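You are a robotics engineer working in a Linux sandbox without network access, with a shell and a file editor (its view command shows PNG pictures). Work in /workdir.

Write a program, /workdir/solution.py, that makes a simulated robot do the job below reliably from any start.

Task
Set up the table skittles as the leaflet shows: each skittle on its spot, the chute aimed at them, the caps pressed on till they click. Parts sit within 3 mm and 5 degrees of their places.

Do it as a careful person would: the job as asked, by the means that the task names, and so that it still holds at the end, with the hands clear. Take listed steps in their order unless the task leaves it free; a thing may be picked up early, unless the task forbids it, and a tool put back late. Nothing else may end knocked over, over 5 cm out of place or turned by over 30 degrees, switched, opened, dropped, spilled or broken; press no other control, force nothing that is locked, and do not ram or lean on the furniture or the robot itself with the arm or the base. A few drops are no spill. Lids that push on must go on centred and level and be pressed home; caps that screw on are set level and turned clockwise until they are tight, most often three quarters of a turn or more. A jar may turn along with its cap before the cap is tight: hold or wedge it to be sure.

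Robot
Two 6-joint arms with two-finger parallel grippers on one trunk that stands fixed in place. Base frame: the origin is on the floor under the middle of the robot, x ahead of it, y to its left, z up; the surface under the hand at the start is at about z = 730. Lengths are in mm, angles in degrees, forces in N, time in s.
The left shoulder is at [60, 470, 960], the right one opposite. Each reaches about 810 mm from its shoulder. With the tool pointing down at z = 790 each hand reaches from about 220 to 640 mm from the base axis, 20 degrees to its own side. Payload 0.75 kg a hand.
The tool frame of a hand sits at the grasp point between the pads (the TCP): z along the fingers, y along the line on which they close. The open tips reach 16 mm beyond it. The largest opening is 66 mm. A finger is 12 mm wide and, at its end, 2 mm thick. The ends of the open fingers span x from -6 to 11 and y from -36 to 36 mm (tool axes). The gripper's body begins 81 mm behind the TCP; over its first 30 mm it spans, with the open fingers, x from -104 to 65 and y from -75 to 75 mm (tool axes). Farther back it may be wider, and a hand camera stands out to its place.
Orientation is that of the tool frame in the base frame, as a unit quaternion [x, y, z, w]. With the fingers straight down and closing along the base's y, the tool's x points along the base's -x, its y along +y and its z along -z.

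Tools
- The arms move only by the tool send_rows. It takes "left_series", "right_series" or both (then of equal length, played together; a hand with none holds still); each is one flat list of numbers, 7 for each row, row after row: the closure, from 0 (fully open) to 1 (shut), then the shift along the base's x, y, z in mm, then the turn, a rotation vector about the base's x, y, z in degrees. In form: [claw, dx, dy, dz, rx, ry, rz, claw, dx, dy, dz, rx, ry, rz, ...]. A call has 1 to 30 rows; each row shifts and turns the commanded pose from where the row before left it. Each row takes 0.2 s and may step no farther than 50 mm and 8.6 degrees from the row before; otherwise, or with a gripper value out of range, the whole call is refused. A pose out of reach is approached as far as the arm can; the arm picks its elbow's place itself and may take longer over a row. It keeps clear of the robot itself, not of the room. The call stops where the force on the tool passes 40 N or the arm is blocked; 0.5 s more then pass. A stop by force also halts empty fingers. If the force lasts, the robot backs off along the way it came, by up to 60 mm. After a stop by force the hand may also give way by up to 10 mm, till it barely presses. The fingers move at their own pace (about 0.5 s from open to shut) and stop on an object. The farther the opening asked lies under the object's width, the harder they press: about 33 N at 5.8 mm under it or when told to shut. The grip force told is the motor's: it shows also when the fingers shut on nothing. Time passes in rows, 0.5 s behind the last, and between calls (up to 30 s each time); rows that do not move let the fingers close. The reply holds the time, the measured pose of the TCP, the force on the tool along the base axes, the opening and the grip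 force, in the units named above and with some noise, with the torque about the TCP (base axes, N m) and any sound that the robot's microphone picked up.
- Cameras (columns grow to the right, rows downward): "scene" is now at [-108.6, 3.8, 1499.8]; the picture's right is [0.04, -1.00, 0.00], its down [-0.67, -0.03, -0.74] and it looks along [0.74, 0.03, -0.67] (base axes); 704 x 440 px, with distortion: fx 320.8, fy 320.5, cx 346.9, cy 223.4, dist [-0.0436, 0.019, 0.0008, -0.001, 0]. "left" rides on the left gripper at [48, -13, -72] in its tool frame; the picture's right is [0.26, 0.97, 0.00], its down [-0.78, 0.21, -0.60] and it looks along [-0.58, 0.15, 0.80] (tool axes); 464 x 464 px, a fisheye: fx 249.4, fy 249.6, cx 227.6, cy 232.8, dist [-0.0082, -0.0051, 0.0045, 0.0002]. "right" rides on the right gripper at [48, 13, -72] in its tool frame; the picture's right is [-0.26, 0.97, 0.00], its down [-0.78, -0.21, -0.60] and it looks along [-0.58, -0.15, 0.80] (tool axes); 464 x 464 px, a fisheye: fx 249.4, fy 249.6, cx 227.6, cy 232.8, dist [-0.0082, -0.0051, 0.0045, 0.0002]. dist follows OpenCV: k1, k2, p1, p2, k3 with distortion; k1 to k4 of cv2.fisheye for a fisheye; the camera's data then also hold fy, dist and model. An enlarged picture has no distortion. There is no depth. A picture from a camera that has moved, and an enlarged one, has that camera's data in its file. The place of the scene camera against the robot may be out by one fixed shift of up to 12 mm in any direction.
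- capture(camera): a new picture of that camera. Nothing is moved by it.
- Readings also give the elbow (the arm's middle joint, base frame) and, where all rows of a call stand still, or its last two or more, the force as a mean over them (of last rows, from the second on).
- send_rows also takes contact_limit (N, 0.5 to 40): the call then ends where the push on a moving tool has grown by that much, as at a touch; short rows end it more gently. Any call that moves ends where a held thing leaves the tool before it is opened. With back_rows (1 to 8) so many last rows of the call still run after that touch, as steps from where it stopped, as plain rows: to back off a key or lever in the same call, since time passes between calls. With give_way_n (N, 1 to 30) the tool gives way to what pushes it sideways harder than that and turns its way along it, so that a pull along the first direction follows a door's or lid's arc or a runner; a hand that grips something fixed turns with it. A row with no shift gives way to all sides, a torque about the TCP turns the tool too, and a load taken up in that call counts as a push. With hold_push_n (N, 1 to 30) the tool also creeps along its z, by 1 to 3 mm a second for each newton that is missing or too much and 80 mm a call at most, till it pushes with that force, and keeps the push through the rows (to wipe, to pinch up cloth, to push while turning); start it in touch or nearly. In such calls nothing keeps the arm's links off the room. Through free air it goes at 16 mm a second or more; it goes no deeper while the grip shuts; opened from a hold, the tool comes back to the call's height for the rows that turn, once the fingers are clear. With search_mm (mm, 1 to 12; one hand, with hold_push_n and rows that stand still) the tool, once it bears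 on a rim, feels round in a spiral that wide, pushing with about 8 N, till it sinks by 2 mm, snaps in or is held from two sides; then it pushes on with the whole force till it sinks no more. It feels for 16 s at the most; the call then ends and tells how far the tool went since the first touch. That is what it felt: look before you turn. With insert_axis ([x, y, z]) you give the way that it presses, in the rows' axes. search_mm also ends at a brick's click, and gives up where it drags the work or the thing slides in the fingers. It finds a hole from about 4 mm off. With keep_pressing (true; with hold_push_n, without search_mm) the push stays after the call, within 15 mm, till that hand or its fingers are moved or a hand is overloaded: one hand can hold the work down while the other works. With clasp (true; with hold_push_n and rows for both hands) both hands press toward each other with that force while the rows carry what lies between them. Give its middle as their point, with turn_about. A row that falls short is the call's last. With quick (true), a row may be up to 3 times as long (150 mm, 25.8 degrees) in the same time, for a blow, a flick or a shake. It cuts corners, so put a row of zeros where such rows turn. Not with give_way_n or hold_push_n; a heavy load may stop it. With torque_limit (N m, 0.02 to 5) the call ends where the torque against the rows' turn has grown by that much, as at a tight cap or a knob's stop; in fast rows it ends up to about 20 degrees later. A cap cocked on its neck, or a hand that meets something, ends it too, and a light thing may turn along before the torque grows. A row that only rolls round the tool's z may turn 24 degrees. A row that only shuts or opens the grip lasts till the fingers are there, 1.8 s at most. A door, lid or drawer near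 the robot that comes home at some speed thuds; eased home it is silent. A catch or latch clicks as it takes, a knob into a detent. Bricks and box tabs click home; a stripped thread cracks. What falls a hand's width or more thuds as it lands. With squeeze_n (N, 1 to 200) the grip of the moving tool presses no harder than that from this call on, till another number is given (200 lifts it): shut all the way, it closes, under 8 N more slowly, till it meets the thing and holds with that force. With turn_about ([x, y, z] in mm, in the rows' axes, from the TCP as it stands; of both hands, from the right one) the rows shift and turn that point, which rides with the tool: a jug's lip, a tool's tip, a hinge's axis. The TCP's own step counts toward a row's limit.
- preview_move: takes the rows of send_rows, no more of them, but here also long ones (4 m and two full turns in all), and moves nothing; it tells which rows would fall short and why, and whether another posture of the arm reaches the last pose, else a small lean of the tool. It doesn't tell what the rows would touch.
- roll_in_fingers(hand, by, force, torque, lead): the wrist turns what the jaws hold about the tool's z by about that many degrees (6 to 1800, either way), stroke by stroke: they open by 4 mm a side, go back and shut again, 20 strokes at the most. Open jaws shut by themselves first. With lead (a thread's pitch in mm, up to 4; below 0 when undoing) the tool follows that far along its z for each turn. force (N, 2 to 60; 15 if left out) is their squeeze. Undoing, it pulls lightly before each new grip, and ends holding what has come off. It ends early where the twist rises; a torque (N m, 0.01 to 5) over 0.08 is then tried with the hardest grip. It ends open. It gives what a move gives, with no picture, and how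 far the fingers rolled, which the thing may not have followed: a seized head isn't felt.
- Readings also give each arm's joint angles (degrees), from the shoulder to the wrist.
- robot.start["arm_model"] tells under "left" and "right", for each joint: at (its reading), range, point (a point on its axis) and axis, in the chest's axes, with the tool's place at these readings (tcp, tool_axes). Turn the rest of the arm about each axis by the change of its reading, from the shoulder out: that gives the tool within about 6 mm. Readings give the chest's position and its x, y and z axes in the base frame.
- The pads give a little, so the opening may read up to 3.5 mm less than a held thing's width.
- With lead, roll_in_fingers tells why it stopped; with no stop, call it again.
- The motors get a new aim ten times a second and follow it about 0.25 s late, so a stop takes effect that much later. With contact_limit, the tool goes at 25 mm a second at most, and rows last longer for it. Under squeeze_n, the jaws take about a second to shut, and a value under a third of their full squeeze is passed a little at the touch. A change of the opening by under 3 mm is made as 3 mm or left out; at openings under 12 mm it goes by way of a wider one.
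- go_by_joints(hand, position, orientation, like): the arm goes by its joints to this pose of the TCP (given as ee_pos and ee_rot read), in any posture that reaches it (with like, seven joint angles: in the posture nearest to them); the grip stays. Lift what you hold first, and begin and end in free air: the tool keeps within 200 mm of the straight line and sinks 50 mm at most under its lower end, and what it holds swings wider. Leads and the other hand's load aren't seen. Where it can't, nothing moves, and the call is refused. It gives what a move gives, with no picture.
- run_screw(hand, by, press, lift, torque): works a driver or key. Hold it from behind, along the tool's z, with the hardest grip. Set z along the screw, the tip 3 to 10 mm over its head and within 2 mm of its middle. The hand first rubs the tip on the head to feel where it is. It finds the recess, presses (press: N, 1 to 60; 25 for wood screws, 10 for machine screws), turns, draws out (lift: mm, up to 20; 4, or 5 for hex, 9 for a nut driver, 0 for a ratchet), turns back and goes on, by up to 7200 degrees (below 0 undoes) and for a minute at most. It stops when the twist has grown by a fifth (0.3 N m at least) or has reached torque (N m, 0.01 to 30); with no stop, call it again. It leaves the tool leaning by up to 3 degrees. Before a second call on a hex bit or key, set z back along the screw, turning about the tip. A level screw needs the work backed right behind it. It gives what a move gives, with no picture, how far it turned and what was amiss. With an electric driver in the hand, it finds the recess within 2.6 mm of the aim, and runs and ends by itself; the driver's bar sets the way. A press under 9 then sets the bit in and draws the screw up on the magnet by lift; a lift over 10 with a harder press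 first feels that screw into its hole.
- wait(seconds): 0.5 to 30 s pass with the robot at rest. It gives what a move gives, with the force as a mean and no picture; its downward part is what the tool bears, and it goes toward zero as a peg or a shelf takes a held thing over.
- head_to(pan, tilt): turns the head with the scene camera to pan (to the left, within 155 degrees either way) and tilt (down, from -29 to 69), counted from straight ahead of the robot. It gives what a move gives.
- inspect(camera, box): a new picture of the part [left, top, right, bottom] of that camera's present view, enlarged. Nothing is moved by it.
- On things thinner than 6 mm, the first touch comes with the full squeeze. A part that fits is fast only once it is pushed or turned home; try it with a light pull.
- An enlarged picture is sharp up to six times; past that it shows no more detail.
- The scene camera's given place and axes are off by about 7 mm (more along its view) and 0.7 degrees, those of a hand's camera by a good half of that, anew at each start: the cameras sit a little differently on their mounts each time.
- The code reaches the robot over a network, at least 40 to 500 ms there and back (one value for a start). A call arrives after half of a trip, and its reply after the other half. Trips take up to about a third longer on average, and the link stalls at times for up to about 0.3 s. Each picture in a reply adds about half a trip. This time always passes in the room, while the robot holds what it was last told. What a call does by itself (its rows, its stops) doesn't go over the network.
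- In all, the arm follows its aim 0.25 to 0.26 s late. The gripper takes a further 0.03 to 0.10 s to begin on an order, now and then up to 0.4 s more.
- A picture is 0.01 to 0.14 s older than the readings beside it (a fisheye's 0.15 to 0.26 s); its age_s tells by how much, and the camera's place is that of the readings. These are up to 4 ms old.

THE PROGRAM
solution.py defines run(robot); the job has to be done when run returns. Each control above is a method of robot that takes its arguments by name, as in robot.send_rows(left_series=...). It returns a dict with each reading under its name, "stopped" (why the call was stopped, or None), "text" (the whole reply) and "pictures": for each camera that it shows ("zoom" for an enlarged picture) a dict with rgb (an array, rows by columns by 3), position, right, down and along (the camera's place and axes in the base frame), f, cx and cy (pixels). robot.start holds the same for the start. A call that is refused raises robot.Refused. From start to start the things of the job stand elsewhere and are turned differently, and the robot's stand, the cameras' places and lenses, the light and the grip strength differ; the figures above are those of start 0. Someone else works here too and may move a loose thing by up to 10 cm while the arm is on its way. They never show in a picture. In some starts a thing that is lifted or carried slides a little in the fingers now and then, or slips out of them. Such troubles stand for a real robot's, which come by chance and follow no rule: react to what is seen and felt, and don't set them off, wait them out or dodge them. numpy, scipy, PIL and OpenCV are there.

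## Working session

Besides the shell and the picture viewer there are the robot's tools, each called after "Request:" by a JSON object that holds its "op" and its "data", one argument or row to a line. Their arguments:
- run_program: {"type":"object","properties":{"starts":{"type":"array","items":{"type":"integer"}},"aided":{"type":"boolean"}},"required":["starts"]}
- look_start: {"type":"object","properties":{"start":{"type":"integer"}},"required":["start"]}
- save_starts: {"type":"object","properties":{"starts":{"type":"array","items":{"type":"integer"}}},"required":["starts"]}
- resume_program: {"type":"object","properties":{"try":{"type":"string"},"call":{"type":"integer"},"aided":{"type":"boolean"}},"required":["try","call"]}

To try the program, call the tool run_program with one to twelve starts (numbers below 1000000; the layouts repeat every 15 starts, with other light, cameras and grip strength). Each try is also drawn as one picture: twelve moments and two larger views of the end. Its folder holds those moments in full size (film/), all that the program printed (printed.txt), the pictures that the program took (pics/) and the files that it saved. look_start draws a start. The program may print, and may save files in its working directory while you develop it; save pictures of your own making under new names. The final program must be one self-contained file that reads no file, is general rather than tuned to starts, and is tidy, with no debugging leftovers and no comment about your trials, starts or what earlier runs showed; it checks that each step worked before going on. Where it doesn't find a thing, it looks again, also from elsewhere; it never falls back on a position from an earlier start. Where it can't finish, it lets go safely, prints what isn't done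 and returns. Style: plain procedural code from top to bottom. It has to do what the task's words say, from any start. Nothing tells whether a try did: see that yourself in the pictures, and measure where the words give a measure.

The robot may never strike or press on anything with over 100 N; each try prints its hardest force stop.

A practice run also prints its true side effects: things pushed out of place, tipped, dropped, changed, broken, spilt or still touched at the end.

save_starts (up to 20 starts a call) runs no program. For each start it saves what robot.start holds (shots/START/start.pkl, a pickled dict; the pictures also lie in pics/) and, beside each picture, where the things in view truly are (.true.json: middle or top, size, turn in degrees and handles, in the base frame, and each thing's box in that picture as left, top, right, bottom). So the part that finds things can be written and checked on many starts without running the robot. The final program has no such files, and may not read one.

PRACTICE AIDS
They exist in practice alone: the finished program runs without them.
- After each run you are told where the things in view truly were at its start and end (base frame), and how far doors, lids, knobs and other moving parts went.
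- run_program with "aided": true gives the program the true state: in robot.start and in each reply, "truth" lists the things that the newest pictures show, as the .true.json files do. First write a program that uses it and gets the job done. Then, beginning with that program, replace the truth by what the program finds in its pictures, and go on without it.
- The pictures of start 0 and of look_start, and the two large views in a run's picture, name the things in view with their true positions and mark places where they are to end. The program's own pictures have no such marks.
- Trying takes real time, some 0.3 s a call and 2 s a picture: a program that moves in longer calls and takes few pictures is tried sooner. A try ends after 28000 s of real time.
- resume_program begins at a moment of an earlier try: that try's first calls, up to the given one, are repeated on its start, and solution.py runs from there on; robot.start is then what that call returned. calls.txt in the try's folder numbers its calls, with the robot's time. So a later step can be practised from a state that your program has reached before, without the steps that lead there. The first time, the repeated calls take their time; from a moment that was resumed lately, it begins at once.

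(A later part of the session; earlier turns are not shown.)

View /workdir/v/a.png

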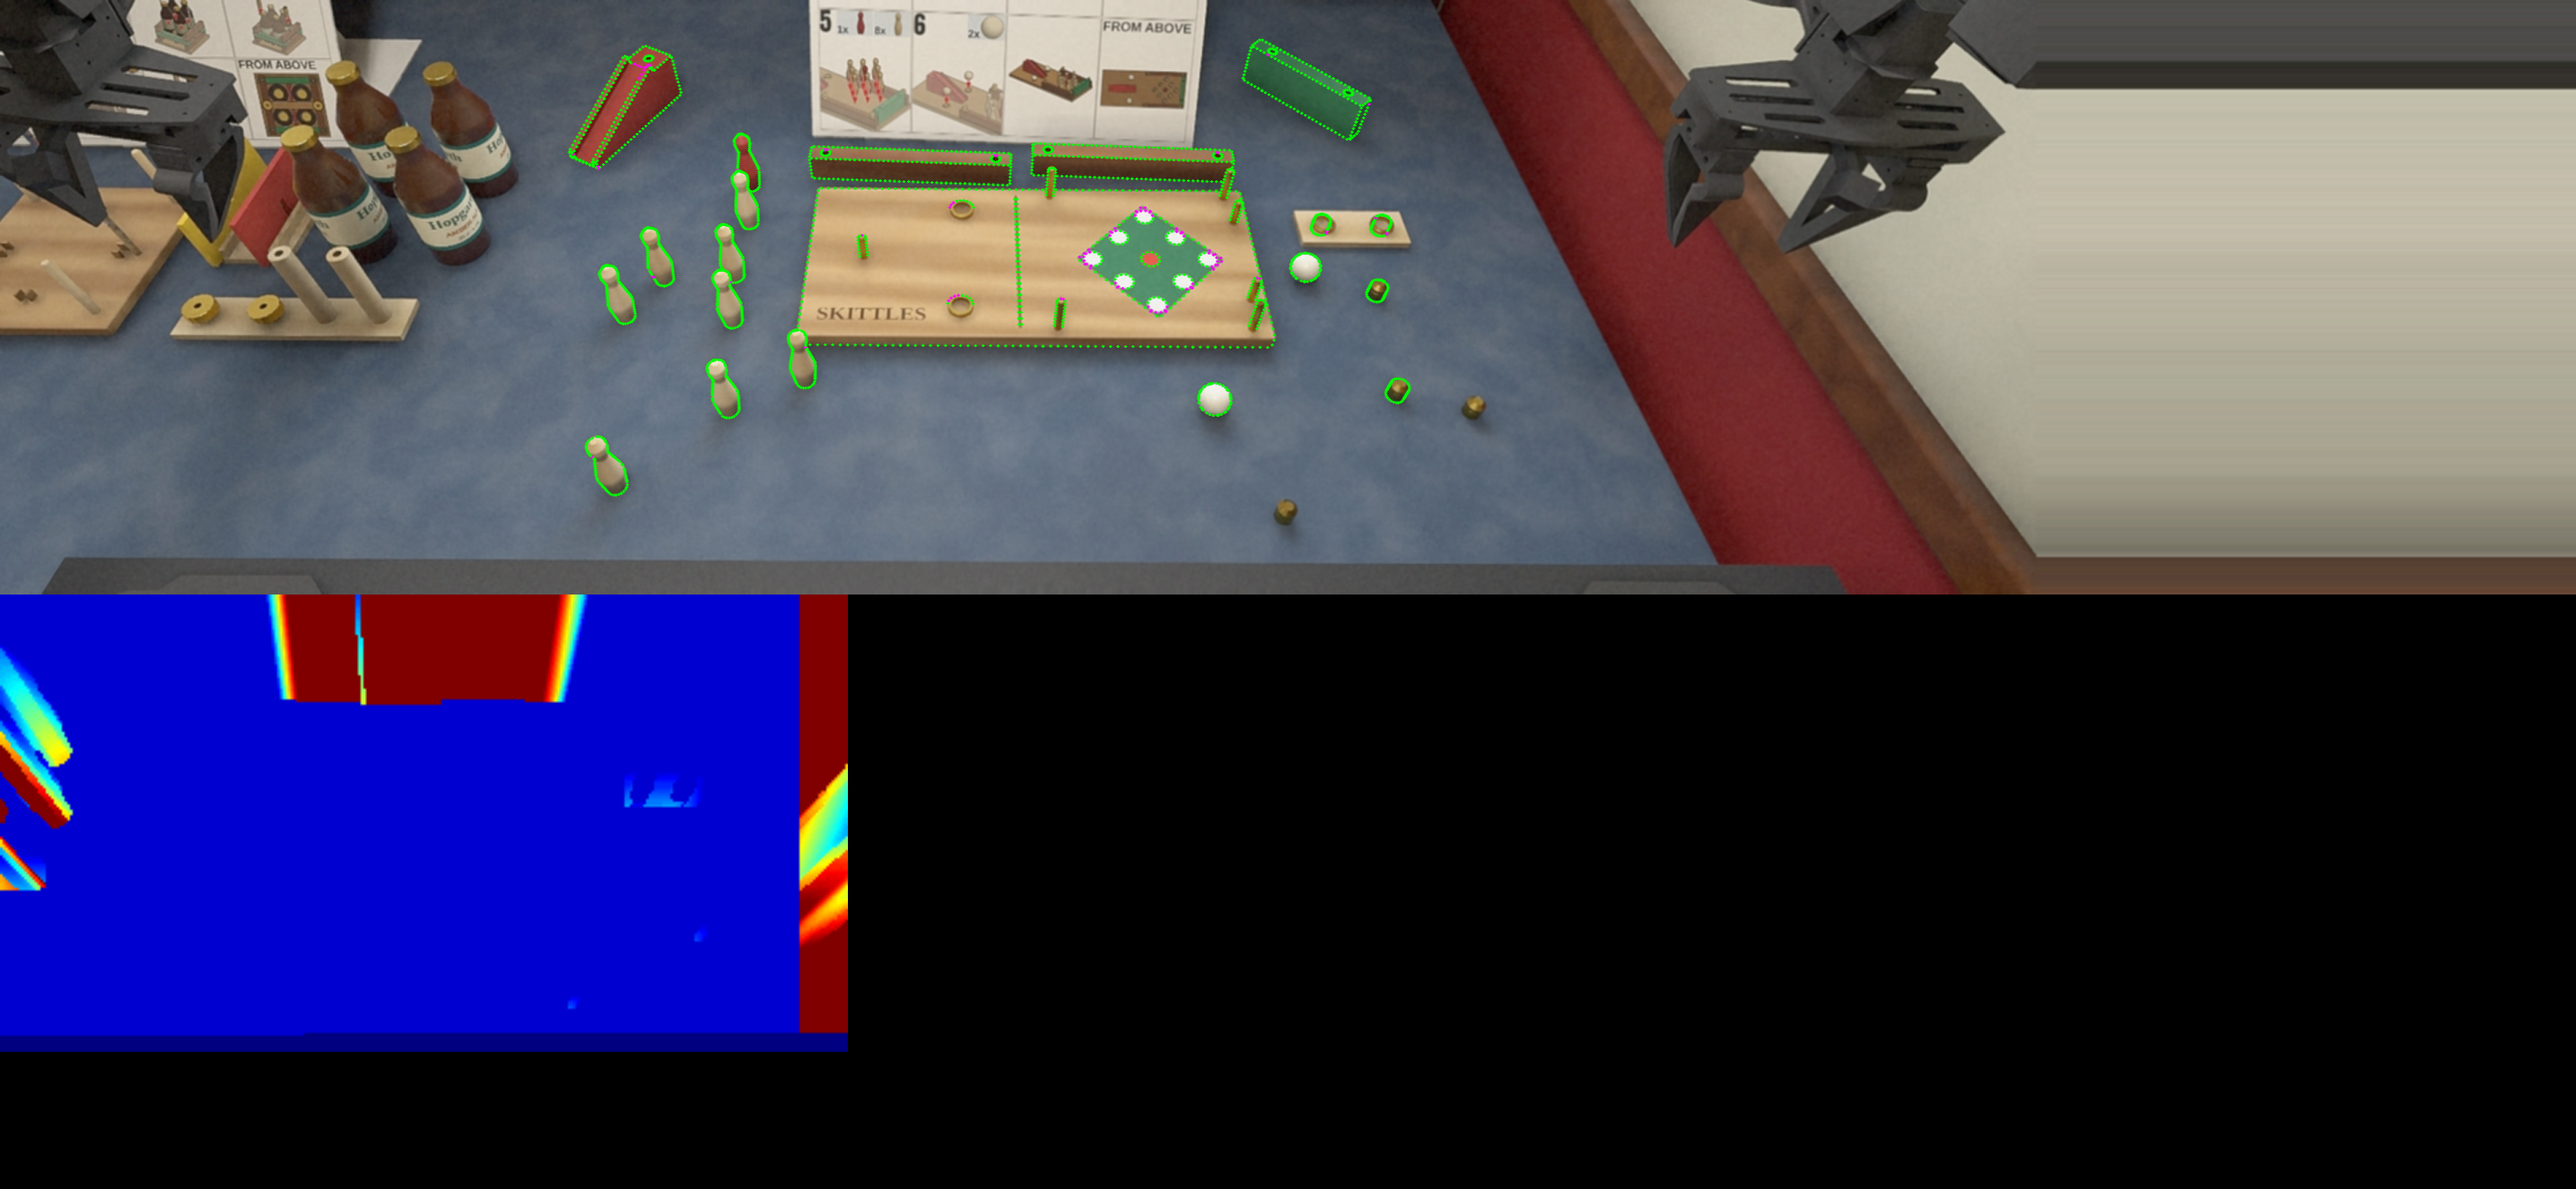

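```bash
cd /workdir && ls -la . src dev runs && wc -l src/* && cat src/p1_math.py src/p2_shapes.py
```

```text
.:
total 68
drwxr-xr-x  9 agent agent  4096 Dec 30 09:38 .
drwxr-xr-x 22 root  root   4096 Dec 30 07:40 ..
drwxr-xr-x  2 agent agent  4096 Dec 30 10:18 dev
-rw-r--r--  1 agent agent   556 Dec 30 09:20 mont.py
drwxr-xr-x  2 agent agent  4096 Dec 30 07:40 pics
drwxr-xr-x 10 agent agent  4096 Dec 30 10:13 runs
drwxr-xr-x 17 agent agent  4096 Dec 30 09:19 shots
-rw-r--r--  1 agent agent 21481 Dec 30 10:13 solution.py
drwxr-xr-x  2 agent agent  4096 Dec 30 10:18 src
drwxr-xr-x  3 agent agent  4096 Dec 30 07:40 start0
drwxr-xr-x  2 agent agent  4096 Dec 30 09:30 v

dev:
total 168
drwxr-xr-x 2 agent agent  4096 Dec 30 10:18 .
drwxr-xr-x 9 agent agent  4096 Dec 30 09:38 ..
-rw-r--r-- 1 agent agent   943 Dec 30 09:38 D.pkl
-rw-r--r-- 1 agent agent  1215 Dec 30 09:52 D2.pkl
-rw-r--r-- 1 agent agent 45283 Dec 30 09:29 cal0.pkl
-rw-r--r-- 1 agent agent  1073 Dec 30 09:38 dbg.py
-rw-r--r-- 1 agent agent  2157 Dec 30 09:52 dims.py
-rw-r--r-- 1 agent agent  1881 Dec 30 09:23 exp1.py
-rw-r--r-- 1 agent agent  2385 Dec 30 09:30 exp2.py
-rw-r--r-- 1 agent agent  3673 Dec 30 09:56 exp3.py
-rw-r--r-- 1 agent agent  2579 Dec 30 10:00 exp4.py
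-rw-r--r-- 1 agent agent  3373 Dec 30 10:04 exp5.py
-rw-r--r-- 1 agent agent   854 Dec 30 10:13 exp6.py
-rw-r--r-- 1 agent agent  1536 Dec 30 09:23 kin0.py
-rw-r--r-- 1 agent agent   189 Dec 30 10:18 load.py
-rw-r--r-- 1 agent agent   633 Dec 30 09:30 move0.py
-rw-r--r-- 1 agent agent   709 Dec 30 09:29 t1.py
-rw-r--r-- 1 agent agent  1069 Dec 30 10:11 t10.py
-rw-r--r-- 1 agent agent  2190 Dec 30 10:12 t11.py
-rw-r--r-- 1 agent agent   842 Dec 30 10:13 t12.py
-rw-r--r-- 1 agent agent   924 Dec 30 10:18 t13.py
-rw-r--r-- 1 agent agent  1720 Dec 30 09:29 t2.py
-rw-r--r-- 1 agent agent  1789 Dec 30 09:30 t3.py
-rw-r--r-- 1 agent agent  1360 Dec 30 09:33 t4.py
-rw-r--r-- 1 agent agent  1662 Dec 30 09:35 t5.py
-rw-r--r-- 1 agent agent   692 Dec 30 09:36 t6.py
-rw-r--r-- 1 agent agent  2489 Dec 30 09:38 t7.py
-rw-r--r-- 1 agent agent  1789 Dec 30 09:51 t8.py
-rw-r--r-- 1 agent agent  1933 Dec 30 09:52 t9.py
-rw-r--r-- 1 agent agent  5368 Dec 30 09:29 vis0.py

runs:
total 40
drwxr-xr-x 10 agent agent 4096 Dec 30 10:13 .
drwxr-xr-x  9 agent agent 4096 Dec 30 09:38 ..
drwxr-xr-x  3 agent agent 4096 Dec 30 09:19 002_start1
drwxr-xr-x  4 agent agent 4096 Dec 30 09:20 003_start0
drwxr-xr-x  4 agent agent 4096 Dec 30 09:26 004_start0
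drwxr-xr-x  4 agent agent 4096 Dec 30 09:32 005_start0
drwxr-xr-x  4 agent agent 4096 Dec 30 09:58 006_start0
drwxr-xr-x  4 agent agent 4096 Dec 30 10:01 007_start0
drwxr-xr-x  4 agent agent 4096 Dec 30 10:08 008_start0
drwxr-xr-x  4 agent agent 4096 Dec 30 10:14 009_start0

src:
total 48
drwxr-xr-x 2 agent agent  4096 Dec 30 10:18 .
drwxr-xr-x 9 agent agent  4096 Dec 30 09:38 ..
-rw-r--r-- 1 agent agent  2593 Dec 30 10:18 p1_math.py
-rw-r--r-- 1 agent agent 10063 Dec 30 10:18 p2_shapes.py
-rw-r--r-- 1 agent agent  9144 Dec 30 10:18 p3_vision.py
-rw-r--r-- 1 agent agent  1941 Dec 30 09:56 p4_arm.py
-rw-r--r-- 1 agent agent  6666 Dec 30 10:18 p5_find.py
   98 src/p1_math.py
  227 src/p2_shapes.py
  185 src/p3_vision.py
   45 src/p4_arm.py
  143 src/p5_find.py
  698 total
"""Sets up the table skittles in the leaflet's order: rails, caps, chute, back board, skittles, balls.

Every part is found by fitting a model of its edges to the pictures. The hand cameras steer each grip
and each placing; a part that one hand cannot take all the way is set down and taken up again.
Lengths are in mm, angles in radians, poses are 4 x 4 matrices.
"""
import cv2
import numpy as np
from scipy.spatial import ConvexHull
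from scipy.spatial.transform import Rotation

TABLE = 730.0
DEG = np.pi / 180
UP = np.array([0.0, 0.0, 1.0])
DOWN = np.diag([-1.0, 1.0, -1.0])
SIDE = {'left': 1, 'right': -1}


class Trouble(Exception):
    """A step did not work."""


# ---------------------------------------------------------------- poses

def norm(v):
    return np.linalg.norm(v, axis=-1)


def unit(v):
    return v / np.maximum(norm(v), 1e-9)[..., None]


def rot(axis, angle):
    """Rotation matrices about the x, y or z axis (0, 1, 2)."""
    angle = np.asarray(angle, float)
    i, j = (axis + 1) % 3, (axis + 2) % 3
    R = np.zeros(angle.shape + (3, 3))
    R[..., axis, axis] = 1
    R[..., i, i] = R[..., j, j] = np.cos(angle)
    R[..., j, i] = np.sin(angle)
    R[..., i, j] = -np.sin(angle)
    return R


def frame(p=(0, 0, 0), R=np.eye(3)):
    p = np.asarray(p, float)
    T = np.zeros(np.broadcast_shapes(p.shape[:-1], R.shape[:-2]) + (4, 4))
    T[..., :3, :3], T[..., :3, 3], T[..., 3, 3] = R, p, 1
    return T


def inv(T):
    R = np.swapaxes(T[..., :3, :3], -1, -2)
    return frame(-(R @ T[..., :3, 3:])[..., 0], R)


def put(T, points):
    return np.asarray(points, float) @ np.swapaxes(T[..., :3, :3], -1, -2) + (
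        T[..., None, :3, 3] if T.ndim > 2 else T[:3, 3])


def twist(d):
    """The pose of a shift and a rotation vector."""
    return frame(d[:3], Rotation.from_rotvec(d[3:]).as_matrix())


def untwist(T):
    return np.r_[T[:3, 3], Rotation.from_matrix(T[:3, :3]).as_rotvec()]


def shifted(T, d):
    return frame(d) @ T


def heading(T):
    return np.arctan2(T[1, 0], T[0, 0])


def lean(T):
    return np.arccos(np.clip(T[..., 2, 2], -1, 1))


def between(A, B, s):
    d = untwist(inv(A) @ B)
    return A @ twist(d * s)


def spread(sigmas, at=np.eye(4)):
    """Covariance of a twist whose independent parts (mm and degrees) act in the frame `at`."""
    R, p = at[:3, :3], at[:3, 3]
    A = np.block([[R, np.cross(p, R.T).T], [np.zeros((3, 3)), R]])
    return (A * (np.asarray(sigmas) * [1, 1, 1, DEG, DEG, DEG]) ** 2) @ A.T




def lattice(*axes):
    return np.stack(np.meshgrid(*axes, indexing='ij'), -1).reshape(-1, len(axes))
# ---------------------------------------------------------------- shapes

# Bounds of log(red / green), log(blue / green) and brightness.
COLOURS = {
    'any': (-9, 9, -9, 9, -99, 999),
    'table': (-0.6, 0.03, 0.0, 0.7, -99, 999),
    'wood': (0.08, 0.62, -0.85, -0.2, 25, 999),
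    'pale': (0.02, 0.42, -0.68, -0.1, 30, 999),
    'brown': (0.3, 1.0, -0.8, -0.03, 12, 999),
    'red': (0.62, 9, -0.55, 0.45, 20, 999),
    'green': (-9, -0.25, -0.9, -0.03, 15, 999),
    'white': (-0.12, 0.18, -0.3, 0.1, 55, 999),
    'brass': (-0.1, 0.75, -9, -0.3, 10, 999),
    'ink': (0.08, 0.9, -0.85, -0.1, 10, 170),
    'robot': (-0.15, 0.15, -0.15, 0.3, -99, 75),
    'finger': (-0.2, 0.4, -0.55, 0.3, -99, 120),
}
COLOUR = {name: i for i, name in enumerate(COLOURS)}
BOUNDS = np.array(list(COLOURS.values()), np.float32)


def new_shape(colour):
    """Convex solids with their corners, and edge samples.

    A sample is a point, its tangent, its outward direction, the normals of the two faces that meet there,
    the colours inside and outside, and whether it also shows when both faces are seen.
    """
    return {'colour': COLOUR[colour], 'solids': [], 'corners': [], 'edges': np.zeros((0, 18)), 'cones': []}


def add_edges(shape, P, tangent, out, n1, n2, inside, outside='any', crease=False):
    columns = [np.broadcast_to(c, P.shape) for c in (P, tangent, out, n1, n2)]
    marks = np.tile([COLOUR[inside], COLOUR[outside], crease], (len(P), 1))
    shape['edges'] = np.vstack([shape['edges'], np.hstack(columns + [marks])])


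def along(a, b, step):
    n = max(2, round(norm(b - a) / step))
    return a + (np.arange(n)[:, None] + 0.5) / n * (b - a)


def ring(n):
    angle = (np.arange(n) + 0.5) * 2 * np.pi / n
    return np.c_[np.cos(angle), np.sin(angle), np.zeros(n)]


def box(x0, x1, y0, y1, z0, z1):
    return np.array([(x, y, z) for x in (x0, x1) for y in (y0, y1) for z in (z0, z1)], float)


def add_solid(shape, corners):
    planes = ConvexHull(corners).equations
    shape['solids'].append(planes[np.unique(planes.round(4) + 0.0, axis=0, return_index=True)[1]])
    shape['corners'].append(corners)


def add_block(shape, corners, colour, step, crease=True):
    add_solid(shape, corners)
    hull = ConvexHull(corners)
    for i, others in enumerate(hull.neighbors):
        for j in others[others > i]:
            n1, n2 = hull.equations[i, :3], hull.equations[j, :3]
            if n1 @ n2 < 0.95:
                a, b = corners[np.intersect1d(hull.simplices[i], hull.simplices[j])]
                add_edges(shape, along(a, b, step), unit(b - a), unit(n1 + n2), n1, n2, colour, crease=crease)


def add_turned(shape, foot, profile, colour, step, splits=(), count=20):
    """A body of revolution from (radius, height) pairs; it is convex between the splits."""
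    profile = np.array(profile, float)
    closed = np.vstack([(0, profile[0, 1]), profile, (0, profile[-1, 1])])
    normals = unit(np.diff(closed, axis=0)[:, ::-1] * [1, -1])
    radial = ring(count)
    for i, (r, z) in enumerate(profile):
        if i not in splits:
            n1, n2 = [radial * n[0] + UP * n[1] for n in normals[i:i + 2]]
            add_edges(shape, foot + r * radial + z * UP, np.cross(UP, radial), unit(n1 + n2), n1, n2, colour)
    for i in range(len(profile) - 1):
        if norm(profile[i + 1] - profile[i]) > 0.9 * step:
            for r, z in along(profile[i], profile[i + 1], step):
                shape['cones'].append((*foot, r, z, *normals[i + 1], COLOUR[colour]))
    ends = [0, *splits, len(profile) - 1]
    for a, b in zip(ends, ends[1:]):
        add_solid(shape, np.vstack([foot + r * ring(10) + z * UP for r, z in profile[a:b + 1]]))


def add_disc(shape, middle, radius, inside, outside, count=12):
    radial = ring(count)
    add_edges(shape, middle + radius * radial, np.cross(UP, radial), radial, UP, UP, inside, outside, True)


def add_line(shape, a, b, out, inside, outside):
    a, b = np.array(a, float), np.array(b, float)
    add_edges(shape, along(a, b, 7), unit(b - a), out, UP, UP, inside, outside, True)


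def finish(shape):
    """Drops the samples that lie on seams between solids, and notes the shape's extent."""
    edges = shape['edges']
    keep = np.ones(len(edges), bool)
    for planes in shape['solids']:
        for normal in (edges[:, 9:12], edges[:, 12:15]):
            keep &= ((edges[:, :3] + 0.3 * normal) @ planes[:, :3].T + planes[:, 3]).max(1) > 0.05
    points = np.vstack(shape['corners'])
    shape['edges'], shape['cones'] = edges[keep], np.array(shape['cones']).reshape(-1, 8)
    shape['low'], shape['high'] = points.min(0), points.max(0)
    shape['middle'] = (shape['low'] + shape['high']) / 2
    shape['radius'] = norm(points - shape['middle']).max()
    return shape




DECK = TABLE + 18
SPOTS = [np.array([115.6 + (i + j) * 28.3, (i - j) * 28.3, 0]) for i in (0, 1, -1) for j in (0, 1, -1)]
RAIL_PINS = [np.array([x, y, 0]) for y in (84.0, -84.0) for x in (20.5, 200.5)]
BACK_PINS = [np.array([205.6, y, 0]) for y in (50.0, -50.0)]
CHUTE_PIN = np.array([-165.3, 0, 0])
CHUTE_HOLE = np.array([-54.7, 0, 0])
RINGS = [np.array([-70.3, y, 0]) for y in (62.0, -62.0)]


def add_diamond(shape, middle):
    for spot in SPOTS:
        add_disc(shape, spot - SPOTS[0] + middle, 9.15, 'red' if spot is SPOTS[0] else 'white', 'green')
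    for a in (-1, 1):
        for b in (-1, 1):
            add_line(shape, middle + (72 * a, 0, 0), middle + (0, 72 * b, 0), unit(np.array([a, b, 0])), 'green', 'wood')


def diamond_shape():
    shape = new_shape('red')
    add_diamond(shape, np.zeros(3))
    add_solid(shape, box(-50, 50, -50, 50, -0.1, 0))
    return finish(shape)


def board_shape():
    shape = new_shape('wood')
    add_block(shape, box(-219.6, 219.6, -94.3, 94.3, -15, 0), 'wood', 7, False)
    add_diamond(shape, SPOTS[0])
    for a in (-1, 1):
        add_line(shape, (-14.4 + 1.2 * a, -84, 0), (-14.4 + 1.2 * a, 84, 0), np.array([a, 0, 0]), 'ink', 'wood')
    for middle in RINGS:
        add_turned(shape, middle, [(12, 0), (12, 4.5)], 'brass', 9)
    for pins, top in ((RAIL_PINS, 39.8), ([*BACK_PINS, CHUTE_PIN], 29.5)):
        for pin in pins:
            add_turned(shape, pin, [(3.8, 0), (3.8, top - 1.5), (2.3, top)], 'brass', 5, count=10)
    return finish(shape)


def bar_shape(half, height, hole, colour):
    shape = new_shape(colour)
    add_block(shape, box(-half, half, -9, 9, 0, height), colour, 5)
    for x in (-hole, hole):
        add_disc(shape, np.array([x, 0, height]), 4.75, 'any', colour)
    return finish(shape)


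def chute_shape():
    shape = new_shape('red')
    side = [(-70.5, 0), (-70.5, 55.8), (-39.2, 55.8), (70.5, 1.3), (70.5, 0)]
    add_block(shape, np.array([(x, y, z) for x, z in side for y in (-19, 19)]), 'red', 5)
    lip = [(-39.2, 55.8), (-38.8, 63.3), (70.5, 9.1), (70.5, 1.3)]
    for a in (-1, 1):
        add_block(shape, np.array([(x, a * y, z) for x, z in lip for y in (13.3, 19)]), 'red', 5)
    add_disc(shape, CHUTE_HOLE + 55.8 * UP, 4.75, 'any', 'red')
    return finish(shape)


def round_shape(profile, colour, step, splits=()):
    shape = new_shape(colour)
    add_turned(shape, np.zeros(3), profile, colour, step, splits, 24)
    return finish(shape)


def fingers_shape(opening):
    shape = new_shape('finger')
    end = np.vstack([box(-1.2, 8.7, -0.1, 1.6, 16, 16)[::2], box(-21.3, 19.8, 5.5, 25.2, -39, -39)[::2]])
    for a in (-1, 1):
        add_block(shape, (end + [0, opening / 2, 0]) * [1, a, 1], 'finger', 1.5, False)
        add_solid(shape, (box(-27, 27, 5, 27, -81, -39) + [0, opening / 2, 0]) * [1, a, 1])
    shape['edges'] = shape['edges'][shape['edges'][:, 2] > -25]
    return finish(shape)


def grips(points, depth, flips=(0,)):
    """Tool poses in a part's frame that close along its y, at any pitch, `depth` mm behind the finger tips."""
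    pitches = np.array([-50, -45, -40, -33, -25, -17, -8, 0, 8, 17, 25, 33, 40, 45, 50]) * DEG
    return np.array([frame((x, 0, z), rot(2, flip) @ rot(1, pitch) @ DOWN) @ frame((-PAD, 0, depth - 16))
                     for x, z in points for flip in flips for pitch in pitches])


def new_kind(shape, count, width, turns, holds, rests, balance=0.0):
    """A kind of part: its symmetries about z, the grips on it, and the ways in which it can rest."""
    poses = []
    for R in [np.eye(3), *rests]:
        middle = R @ shape['middle']
        poses.append(frame((-middle[0], -middle[1], -(np.vstack(shape['corners']) @ R[2]).min()), R))
    return {'shape': shape, 'count': count, 'width': width, 'round': turns > 2, 'grips': holds, 'rests': poses,
            'turns': frame(R=rot(2, np.arange(turns) * 2 * np.pi / turns)), 'balance': balance}


def skittle_kind(colour, count):
    profile = [(8.35, 0), (11, 21), (10.75, 24.5), (5.3, 50.3), (7.55, 61), (7.4, 66.2), (3.1, 72)]
    holds = np.vstack([grips([(0, 63)], 8), grips([(0, 23)], 5)])
    return new_kind(round_shape(profile, colour, 2.5, (3,)), count, 18, 24, holds, [rot(1, 94.7 * DEG)])


PAD = 3.7
BOARD, DIAMOND = board_shape(), diamond_shape()
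ON_SIDE = rot(0, np.pi / 2)
BALL = [(14 * np.sin(a), 14 - 14 * np.cos(a)) for a in np.linspace(0.15, np.pi - 0.15, 15)]
KINDS = {
    'rail': new_kind(bar_shape(106, 30, 90, 'brown'), 2, 18, 2,
                     grips([(x, z) for x in range(-72, 73, 18) for z in (20, 24)], 8), [ON_SIDE]),
    'back board': new_kind(bar_shape(73, 50, 50, 'green'), 1, 18, 2,
                           grips([(x, 38) for x in range(-60, 61, 15)], 8), [ON_SIDE]),
    'chute': new_kind(chute_shape(), 1, 38, 1,
                      grips([(-56, 42), (-40, 42), (-25, 40), (-8, 33), (10, 25), (28, 17)], 8, (0, np.pi)),
                      [ON_SIDE, ON_SIDE.T, rot(1, -np.pi / 2)], -22.0),
    'red skittle': skittle_kind('red', 1),
    'pale skittle': skittle_kind('pale', 8),
    'ball': new_kind(round_shape(BALL, 'white', 2.5), 2, 28, 24, grips([(0, 14)], 6), []),
    'cap': new_kind(round_shape([(8, 0), (7.9, 14.9), (4.5, 18.5)], 'brass', 1.5), 4, 16, 24,
                    grips([(0, 9.5)], 5), [rot(1, np.pi / 2), rot(1, np.pi)]),
}
```

```bash
cd /workdir && cat src/p3_vision.py src/p4_arm.py src/p5_find.py
```

```text
# ---------------------------------------------------------------- pictures

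def view_of(picture):
    axes = np.array([picture['right'], picture['down'], picture['along']]).T
    view = {key: picture.get(key) for key in ('f', 'cx', 'cy', 'dist', 'model')}
    view['fy'] = picture.get('fy', picture['f'])
    view['T'] = frame(picture['position'], Rotation.from_matrix(axes).as_matrix())
    view['rgb'] = cv2.GaussianBlur(picture['rgb'].astype(np.float32), (0, 0), 0.6)
    return view


def pixels(view, points):
    """Where points given in the camera's frame show in the picture."""
    x, y, z = points[..., 0], points[..., 1], points[..., 2]
    k = view['dist']
    if view['model'] == 'fisheye':
        r = np.hypot(x, y) + 1e-9
        t = np.arctan2(r, z)
        t2 = t * t
        scale = t * (1 + t2 * (k[0] + t2 * (k[1] + t2 * (k[2] + t2 * k[3])))) / r
    else:
        scale = 1 / np.maximum(z, 1e-3)
        if view['model'] == 'radial':
            r2 = np.minimum((x * x + y * y) * scale ** 2, 4)
            scale = scale * (1 + r2 * (k[0] + r2 * (k[1] + r2 * k[4])))
    return np.stack([x * scale * view['f'] + view['cx'], y * scale * view['fy'] + view['cy']], -1)


def in_view(view, points, margin=5):
    uv = pixels(view, points)
    size = np.array(view['rgb'].shape[1::-1])
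    inside = ((uv > margin) & (uv < size - 1 - margin)).all(-1)
    return inside & (norm(uv - size / 2) < 0.56 * size[0]) if view['model'] == 'fisheye' else inside


def sample(image, uv):
    flat = uv.reshape(-1, 2).astype(np.float32)
    grid = np.vstack([flat, np.zeros((1024 - len(flat) % 1024, 2), np.float32)]).reshape(-1, 1024, 2)
    values = cv2.remap(image, grid, None, cv2.INTER_LINEAR)
    return values.reshape((-1,) + image.shape[2:])[:len(flat)].reshape(uv.shape[:-1] + image.shape[2:])


def likeness(rgb, colour):
    """From 0 to 1, how well colours fit a class."""
    logs = np.log(rgb + 6)
    bounds = BOUNDS[np.asarray(colour, int)]
    values = (logs[..., 0] - logs[..., 1], logs[..., 2] - logs[..., 1], rgb.max(-1))
    fit = 1.0
    for i, (value, softness) in enumerate(zip(values, (0.1, 0.1, 16))):
        depth = np.minimum(value - bounds[..., 2 * i], bounds[..., 2 * i + 1] - value)
        fit = np.minimum(fit, 0.5 + depth / softness)
    return np.maximum(fit, 0)


def blocked(points, bodies, margin):
    """Which sight lines to points pass through bodies, a list of (shape, pose), all in the camera's frame."""
    hit = np.zeros(len(points), bool)
    rays = unit(points)
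    for shape, T in bodies:
        middle = put(T, shape['middle'])
        near = np.flatnonzero(~hit & (norm(np.cross(rays, middle)) < shape['radius'] + margin + 1))
        if len(near):
            eye, way = inv(T)[:3, 3], points[near] @ T[:3, :3]
            for planes in shape['solids']:
                rate = way @ planes[:, :3].T + 1e-12
                t = (margin - planes[:, 3] - planes[:, :3] @ eye) / rate
                hit[near] |= np.where(rate < 0, t, 0).max(1) < np.minimum(np.where(rate > 0, t, 1).min(1), 1)
    return hit


def outline(shape, T):
    """The edge samples that a camera sees of a shape at T: point, tangent, outward direction and two colours."""
    eye = inv(T)[:3, 3]
    edges, cones = shape['edges'], shape['cones']
    to_eye = unit(eye - edges[:, :3])
    first, second = (edges[:, 9:12] * to_eye).sum(1), (edges[:, 12:15] * to_eye).sum(1)
    shows = (np.maximum(first, second) > 0.03) & ((np.minimum(first, second) < 0.02) | (edges[:, 17] > 0))
    parts = [edges[shows][:, [*range(9), 15, 16]]]
    d = eye - cones[:, :3]
    r, z, outward, upward = cones[:, 3:7].T
    cosine = (r - upward * (d[:, 2] - z) / np.maximum(outward, 1e-6)) / (norm(d[:, :2]) + 1e-9)
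    for sign in (-1, 1):
        angle = np.arctan2(d[:, 1], d[:, 0]) + sign * np.arccos(np.clip(cosine, -1, 1))
        radial = np.c_[np.cos(angle), np.sin(angle), 0 * angle]
        P = cones[:, :3] + radial * r[:, None] + UP * z[:, None]
        tangent = UP * outward[:, None] - radial * upward[:, None]
        normal = radial * outward[:, None] + UP * upward[:, None]
        parts.append(np.c_[P, tangent, normal, cones[:, 7], 0 * r][abs(cosine) < 0.98])
    E = np.vstack(parts)
    lifted = put(T, E[:, :3] + 0.2 * E[:, 6:9]) * 0.997
    return E[~blocked(lifted, [(shape, T)], 0)]


def across(E, T):
    """For edge samples, the points in the camera's frame and the outward directions across the sight lines."""
    P = put(T, E[:, :3])
    normal = unit(np.cross(P, E[:, 3:6] @ T[:3, :3].T))
    return P, normal * np.where((normal * (E[:, 6:9] @ T[:3, :3].T)).sum(1) < 0, -1, 1)[:, None]


def contrast(a, b):
    return norm(a - b) / (a.max(-1) + b.max(-1) + 30)


def edge_steps(view, E, P, normal, span):
    """The three likeliest colour steps across each edge sample: offsets (pixels) and weights."""
    ray = unit(P)
    s = np.arange(-span - 4, span + 5)
    sideways = np.cross(normal, ray)[:, None, None] * np.array([-1.2, 0, 1.2])[:, None, None]
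    lines = ray[:, None, None] + (normal[:, None, None] * s[:, None] + sideways) / view['f']
    rgb = sample(view['rgb'], pixels(view, lines)).mean(1)
    slope = norm(rgb[:, 2:] - rgb[:, :-2])[:, 2:-2]
    before, at, after = slope[:, :-2], slope[:, 1:-1], slope[:, 2:]
    inside, outside = rgb[:, 2:-6], rgb[:, 6:-2]
    strength = np.clip(at / (inside.max(-1) + outside.max(-1) + 30) * 12 - 0.25, 0, 1)
    weight = (at >= before) * (at > after) * strength * in_view(view, lines[:, 1, 4:-4], 3)
    weight = weight * likeness(inside, E[:, 9:10]) * likeness(outside, E[:, 10:11])
    offset = s[4:-4] + np.clip((after - before) / (2 * (2 * at - before - after) + 1e-6), -0.5, 0.5)
    best = np.argsort(-weight * np.exp(-0.5 * (offset / span) ** 2), 1)[:, :3]
    return np.take_along_axis(offset, best, 1), np.take_along_axis(weight, best, 1)


def track(view, shape, T0, prior, others, reach):
    """Fits a shape to a view, in the camera's frame, from the pose T0 with the covariance `prior`.

    Edges are sought up to `reach` mm away. Gives the pose, the part of the outline that is in sight, the share
    of that which was found, and what the picture tells of the pose as an information matrix.
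    """
    T, firmness = T0.copy(), np.linalg.inv(prior)
    widest = max(reach * view['f'] / norm(put(T, shape['middle'])), 3)
    for span in [*np.geomspace(widest, 3, 2 + int(np.log2(widest / 3))).round(), 3]:
        E = outline(shape, T)
        P, normal = across(E, T)
        seen = in_view(view, P) & ~blocked(P - 2.5 * unit(P), others, 0.7)
        if seen.sum() < 6:
            return {'T': T0, 'sight': 0.0, 'share': 0.0, 'count': 0.0, 'info': np.zeros((6, 6))}
        X, normal = E[seen, :3], normal[seen]
        offset, weight = edge_steps(view, E[seen], P[seen], normal, int(span))
        for sigma in span * np.array([0.6, 0.4, 0.28]):
            P = put(T, X)
            gain = view['f'] / norm(P)
            error = offset - ((normal * P).sum(1) * gain)[:, None]
            belief = weight * np.exp(-0.5 * (error / sigma) ** 2)
            total = belief.sum(1)
            residual, trust = (belief * error).sum(1) / (total + 1e-9), total / (total + 0.15)
            n = normal @ T[:3, :3]
            J = np.c_[n, np.cross(X, n)] * gain[:, None]
            weighted = J.T * (trust / sigma ** 2)
            info = weighted @ J
            T = T @ twist(np.linalg.solve(info + firmness, weighted @ residual - firmness @ untwist(inv(T0) @ T)))
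    count = np.minimum(trust / 0.7, 1).sum()
    return {'T': T, 'sight': seen.mean(), 'share': count / len(X), 'count': count, 'info': info}


def fit(view, shape, T, sigmas, others, reach, pivot=None):
    """Like track, with all poses in the base frame. The sigmas act in its axes, about the shape's middle."""
    to_camera = inv(view['T'])
    about = inv(T) @ frame(put(T, shape['middle']) if pivot is None else pivot)
    others = [(other, to_camera @ pose) for other, pose in others]
    found = track(view, shape, to_camera @ T, spread(sigmas, about), others, reach)
    return {**found, 'T': view['T'] @ found['T']}


def sweep(view, shape, poses, width, taken=None):
    """A quick score from 0 to 1 for many like poses: do the colours change across the outline, `width` mm each way?"""
    poses = inv(view['T']) @ poses
    T = poses[len(poses) // 2]
    E = outline(shape, T)
    E = E[::1 + len(E) // 90]
    out = width * across(E, T)[1] @ T[:3, :3]
    inner, outer = (pixels(view, put(poses, E[:, :3] + a * out)) for a in (-1, 1))
    a, b = sample(view['rgb'], inner), sample(view['rgb'], outer)
    score = likeness(a, E[:, 9]) * likeness(b, E[:, 10]) * np.minimum(6 * contrast(a, b), 1)
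    if taken is not None:
        score = np.where(sample(taken, inner) > 0, 0.25, score)
    return score.mean(1)


def silhouettes(view, bodies):
    mask = np.zeros(view['rgb'].shape[:2], np.uint8)
    for shape, T in bodies:
        for corners in shape['corners']:
            uv = np.clip(pixels(view, put(inv(view['T']) @ T, corners)), -3000, 3000)
            cv2.fillConvexPoly(mask, cv2.convexHull(uv.round().astype(np.int32)), 1)
    return mask


# ---------------------------------------------------------------- the arm

UPPER_ARM, FOREARM, HAND = np.array([60.0, 0, 300]), 300.0, 199.7
FLANGE = rot(1, np.pi / 2)
SLACK = np.array([0.17, 0.8, 0.65, 0.25, 0.35, 0.22]) * DEG


def shoulder(hand):
    return np.array([60.0, 470.0 * SIDE[hand], 960.0])


def forward(hand, q):
    """The tool's pose, as the robot reads it, at the joint angles q."""
    R = rot(2, q[..., 0]) @ rot(1, q[..., 1])
    p = shoulder(hand) + R @ UPPER_ARM
    R = R @ rot(1, q[..., 2] - np.pi / 2)
    p = p + R[..., 0] * FOREARM
    R = R @ rot(0, q[..., 3]) @ rot(1, q[..., 4]) @ rot(0, q[..., 5])
    return frame(p + R[..., 0] * HAND, R @ FLANGE)


def backward(hand, T):
    """The joint angles for read poses of the tool; the arm is stretched where they are out of reach."""
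    wrist = T[..., :3, 3] - T[..., :3, 2] * HAND - shoulder(hand)
    waist, out, upper = np.arctan2(wrist[..., 1], wrist[..., 0]), norm(wrist[..., :2]), norm(UPPER_ARM)
    cosine = (upper ** 2 + norm(wrist) ** 2 - FOREARM ** 2) / (2 * upper * norm(wrist))
    first = np.arctan2(out, wrist[..., 2]) - np.arccos(np.clip(cosine, -1, 1))
    second = np.arctan2(out - upper * np.sin(first), wrist[..., 2] - upper * np.cos(first))
    lift = first - np.arctan2(UPPER_ARM[0], UPPER_ARM[2])
    M = np.swapaxes(rot(2, waist) @ rot(1, second - np.pi / 2), -1, -2) @ T[..., :3, :3] @ FLANGE.T
    return np.stack([waist, lift, second - lift, np.arctan2(M[..., 1, 0], -M[..., 2, 0]),
                     np.arccos(np.clip(M[..., 0, 0], -1, 1)), np.arctan2(M[..., 0, 1], M[..., 0, 2])], -1)


def read_pose(reply, hand):
    return frame(reply[hand + '_ee_pos'], Rotation.from_quat(reply[hand + '_ee_rot']).as_matrix())


def take_reading(arm, reply):
    hand = arm['hand']
    arm['q'] = backward(hand, read_pose(reply, hand))
    arm['opening'] = reply[hand + '_opening']
    arm['force'] = np.array(reply[hand + '_wrist_force'])


# ---------------------------------------------------------------- finding the things

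PLACES = lattice(np.arange(200.0, 880, 4), np.arange(-660.0, 600, 4), [TABLE])
STANDING = (4, 4, 0.7, 0.4, 0.4, 4)


def mosaic(left, right):
    """Joins two enlarged pictures that lie side by side."""
    scale = left['f'] / right['f']
    shift = (left['cx'] - scale * right['cx'], left['cy'] - scale * right['cy'])
    rows, columns = left['rgb'].shape[:2]
    size = (int(shift[0] + scale * columns), rows)
    rgb = cv2.warpAffine(right['rgb'], np.c_[np.eye(2) * scale, shift], size, borderMode=cv2.BORDER_REPLICATE)
    seam = int(shift[0] + columns) // 2
    rgb[:, :seam] = left['rgb'][:, :seam]
    return {**left, 'rgb': rgb}


def bodies(world, but=None):
    return [(BOARD, world['board'])] + [(KINDS[part['kind']]['shape'], part['T'])
                                        for part in world['parts'] if part is not but]


def over_board(world, points):
    return (abs(put(inv(world['board']), points)[..., :2]) < BOARD['high'][:2]).all(-1)


def has_colour(view, points, colour):
    P = put(inv(view['T']), points)
    return in_view(view, P) & (likeness(sample(view['rgb'], pixels(view, P)), colour) > 0.4)


def cells(points):
    """Groups of points that lie near each other."""
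    keys = points[:, 0] // 90 * 100 + points[:, 1] // 90
    return [points[keys == key] for key in np.unique(keys)]


def best_board(view, diamonds, sigmas, turns):
    """The board's best fit, given guesses for the pose of its diamond."""
    fits = []
    for guess in diamonds:
        T = fit(view, DIAMOND, guess, sigmas, [], 10)['T']
        for turn in turns:
            fits.append(fit(view, BOARD, T @ frame(R=rot(2, turn)) @ frame(-SPOTS[0]), sigmas, [], 8))
    return max(fits, key=lambda found: found['count'], default=None)


def search_board(view):
    spots = PLACES + (DECK - TABLE) * UP
    spots = spots[has_colour(view, spots, COLOUR['red'])]
    around = np.mean([has_colour(view, spots + 20 * d, COLOUR['green']) for d in ring(6)], 0)
    guesses = []
    for group in cells(spots[around > 0.4]):
        for yaw in np.arange(0, 90, 4) * DEG:
            poses = frame(group, rot(2, yaw))
            scores = sweep(view, DIAMOND, poses, 3)
            guesses.append((scores.max(), poses[scores.argmax()]))
    guesses = [T for _, T in sorted(guesses, key=lambda guess: -guess[0])[:2]]
    return best_board(view, guesses, (10, 10, 10, 1, 1, 5), np.arange(4) * np.pi / 2)


def candidates(view, world, kind, rest, taken):
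    """Poses at which a part of this kind may rest, the likeliest first."""
    shape = KINDS[kind]['shape']
    places = PLACES + np.outer(over_board(world, PLACES), (DECK - TABLE) * UP)
    middles = places + 0.7 * put(rest, shape['middle'])
    free = sample(taken, pixels(view, put(inv(view['T']), middles))) == 0
    places = places[free & has_colour(view, middles, shape['colour'])]
    if KINDS[kind]['round'] and abs(rest[2, 2]) > 0.99:
        yaws = [0]
    else:
        yaws = np.arange(0, np.pi if len(KINDS[kind]['turns']) == 2 else 2 * np.pi, 5 / shape['radius'])
    guesses = []
    for group in cells(places):
        for yaw in yaws:
            poses = frame(group, rot(2, yaw)) @ rest
            scores = sweep(view, shape, poses, 2.2, taken)
            guesses += zip(scores[scores > 0.33], poses[scores > 0.33])
    return [T for _, T in sorted(guesses, key=lambda guess: -guess[0])]


def overlaps(world, shape, T):
    """Whether a part at T would lie inside a known thing."""
    corners = np.vstack(shape['corners'])
    points = put(T, np.vstack([shape['middle'] + s * (corners - shape['middle']) for s in (0.1, 0.35, 0.6)]))
    return any(((put(inv(pose), points) @ planes[:, :3].T + planes[:, 3]).max(1) < 0).any()
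               for other, pose in bodies(world) for planes in other['solids'])


def missing(world, kind):
    return KINDS[kind]['count'] - sum(part['kind'] == kind for part in world['parts'])


def search_parts(view, world, kind, rest, screens=()):
    """Adds the parts of this kind that the view shows in this way of resting."""
    shape, tried = KINDS[kind]['shape'], []
    nudges = frame(lattice(np.arange(-24.0, 25, 2), [0], [0]))
    for T in candidates(view, world, kind, rest, silhouettes(view, [*bodies(world)[1:], *screens])):
        middle = put(T, shape['middle'])
        if not missing(world, kind) or len(tried) > 40:
            break
        if any(norm(middle - other) < 0.3 * shape['radius'] + 4 for other in tried) or overlaps(world, shape, T):
            continue
        tried.append(middle)
        others = [*bodies(world), *screens]
        found = fit(view, shape, T, STANDING, others, 6)
        if not KINDS[kind]['round']:
            poses = found['T'] @ nudges
            found = fit(view, shape, poses[sweep(view, shape, poses, 1.5).argmax()], STANDING, others, 5)
        refuted = any(name == kind and norm(middle - place) < 10 for name, place in world['refuted'])
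        if found['share'] > 0.68 and found['sight'] > 0.35 and not refuted and not overlaps(world, shape, found['T']):
            world['parts'].append({'kind': kind, 'T': found['T']})


def search_missing(view, world, screens=()):
    for way in range(4):
        for kind, about in KINDS.items():
            before = None
            while way < len(about['rests']) and missing(world, kind) not in (0, before):
                before = missing(world, kind)
                search_parts(view, world, kind, about['rests'][way], screens)


def clutter(view, world):
    """How high unknown things may stand at each place, and where the bare table shows."""
    rgb = cv2.GaussianBlur(view['rgb'], (0, 0), 1.2)
    table = (likeness(rgb, COLOUR['table']) > 0.3).astype(np.uint8)
    bare = cv2.erode(table, np.ones((5, 5)))
    top = cv2.fillConvexPoly(np.zeros_like(table), cv2.convexHull(cv2.findNonZero(bare)), 1)
    known = cv2.dilate(silhouettes(view, bodies(world)), np.ones((9, 9)))
    unknown = (1 - table) * (1 - known) * (likeness(rgb, COLOUR['robot']) < 0.5).astype(np.uint8)
    unknown = cv2.morphologyEx(cv2.morphologyEx(unknown, cv2.MORPH_OPEN, np.ones((4, 4))), cv2.MORPH_CLOSE, np.ones((5, 5)))
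    feet = pixels(view, put(inv(view['T']), PLACES))
    standing = np.flatnonzero(sample(unknown * top, feet))
    heights = np.zeros(len(PLACES))
    for height in range(5, 300, 5):
        heights[standing] = height
        uv = pixels(view, put(inv(view['T']), PLACES[standing] + height * UP))
        standing = standing[sample(unknown | known, np.maximum(uv, 0)) > 0]
    return heights, sample(cv2.erode(top, np.ones((41, 41)), borderValue=0), feet) > 0
```

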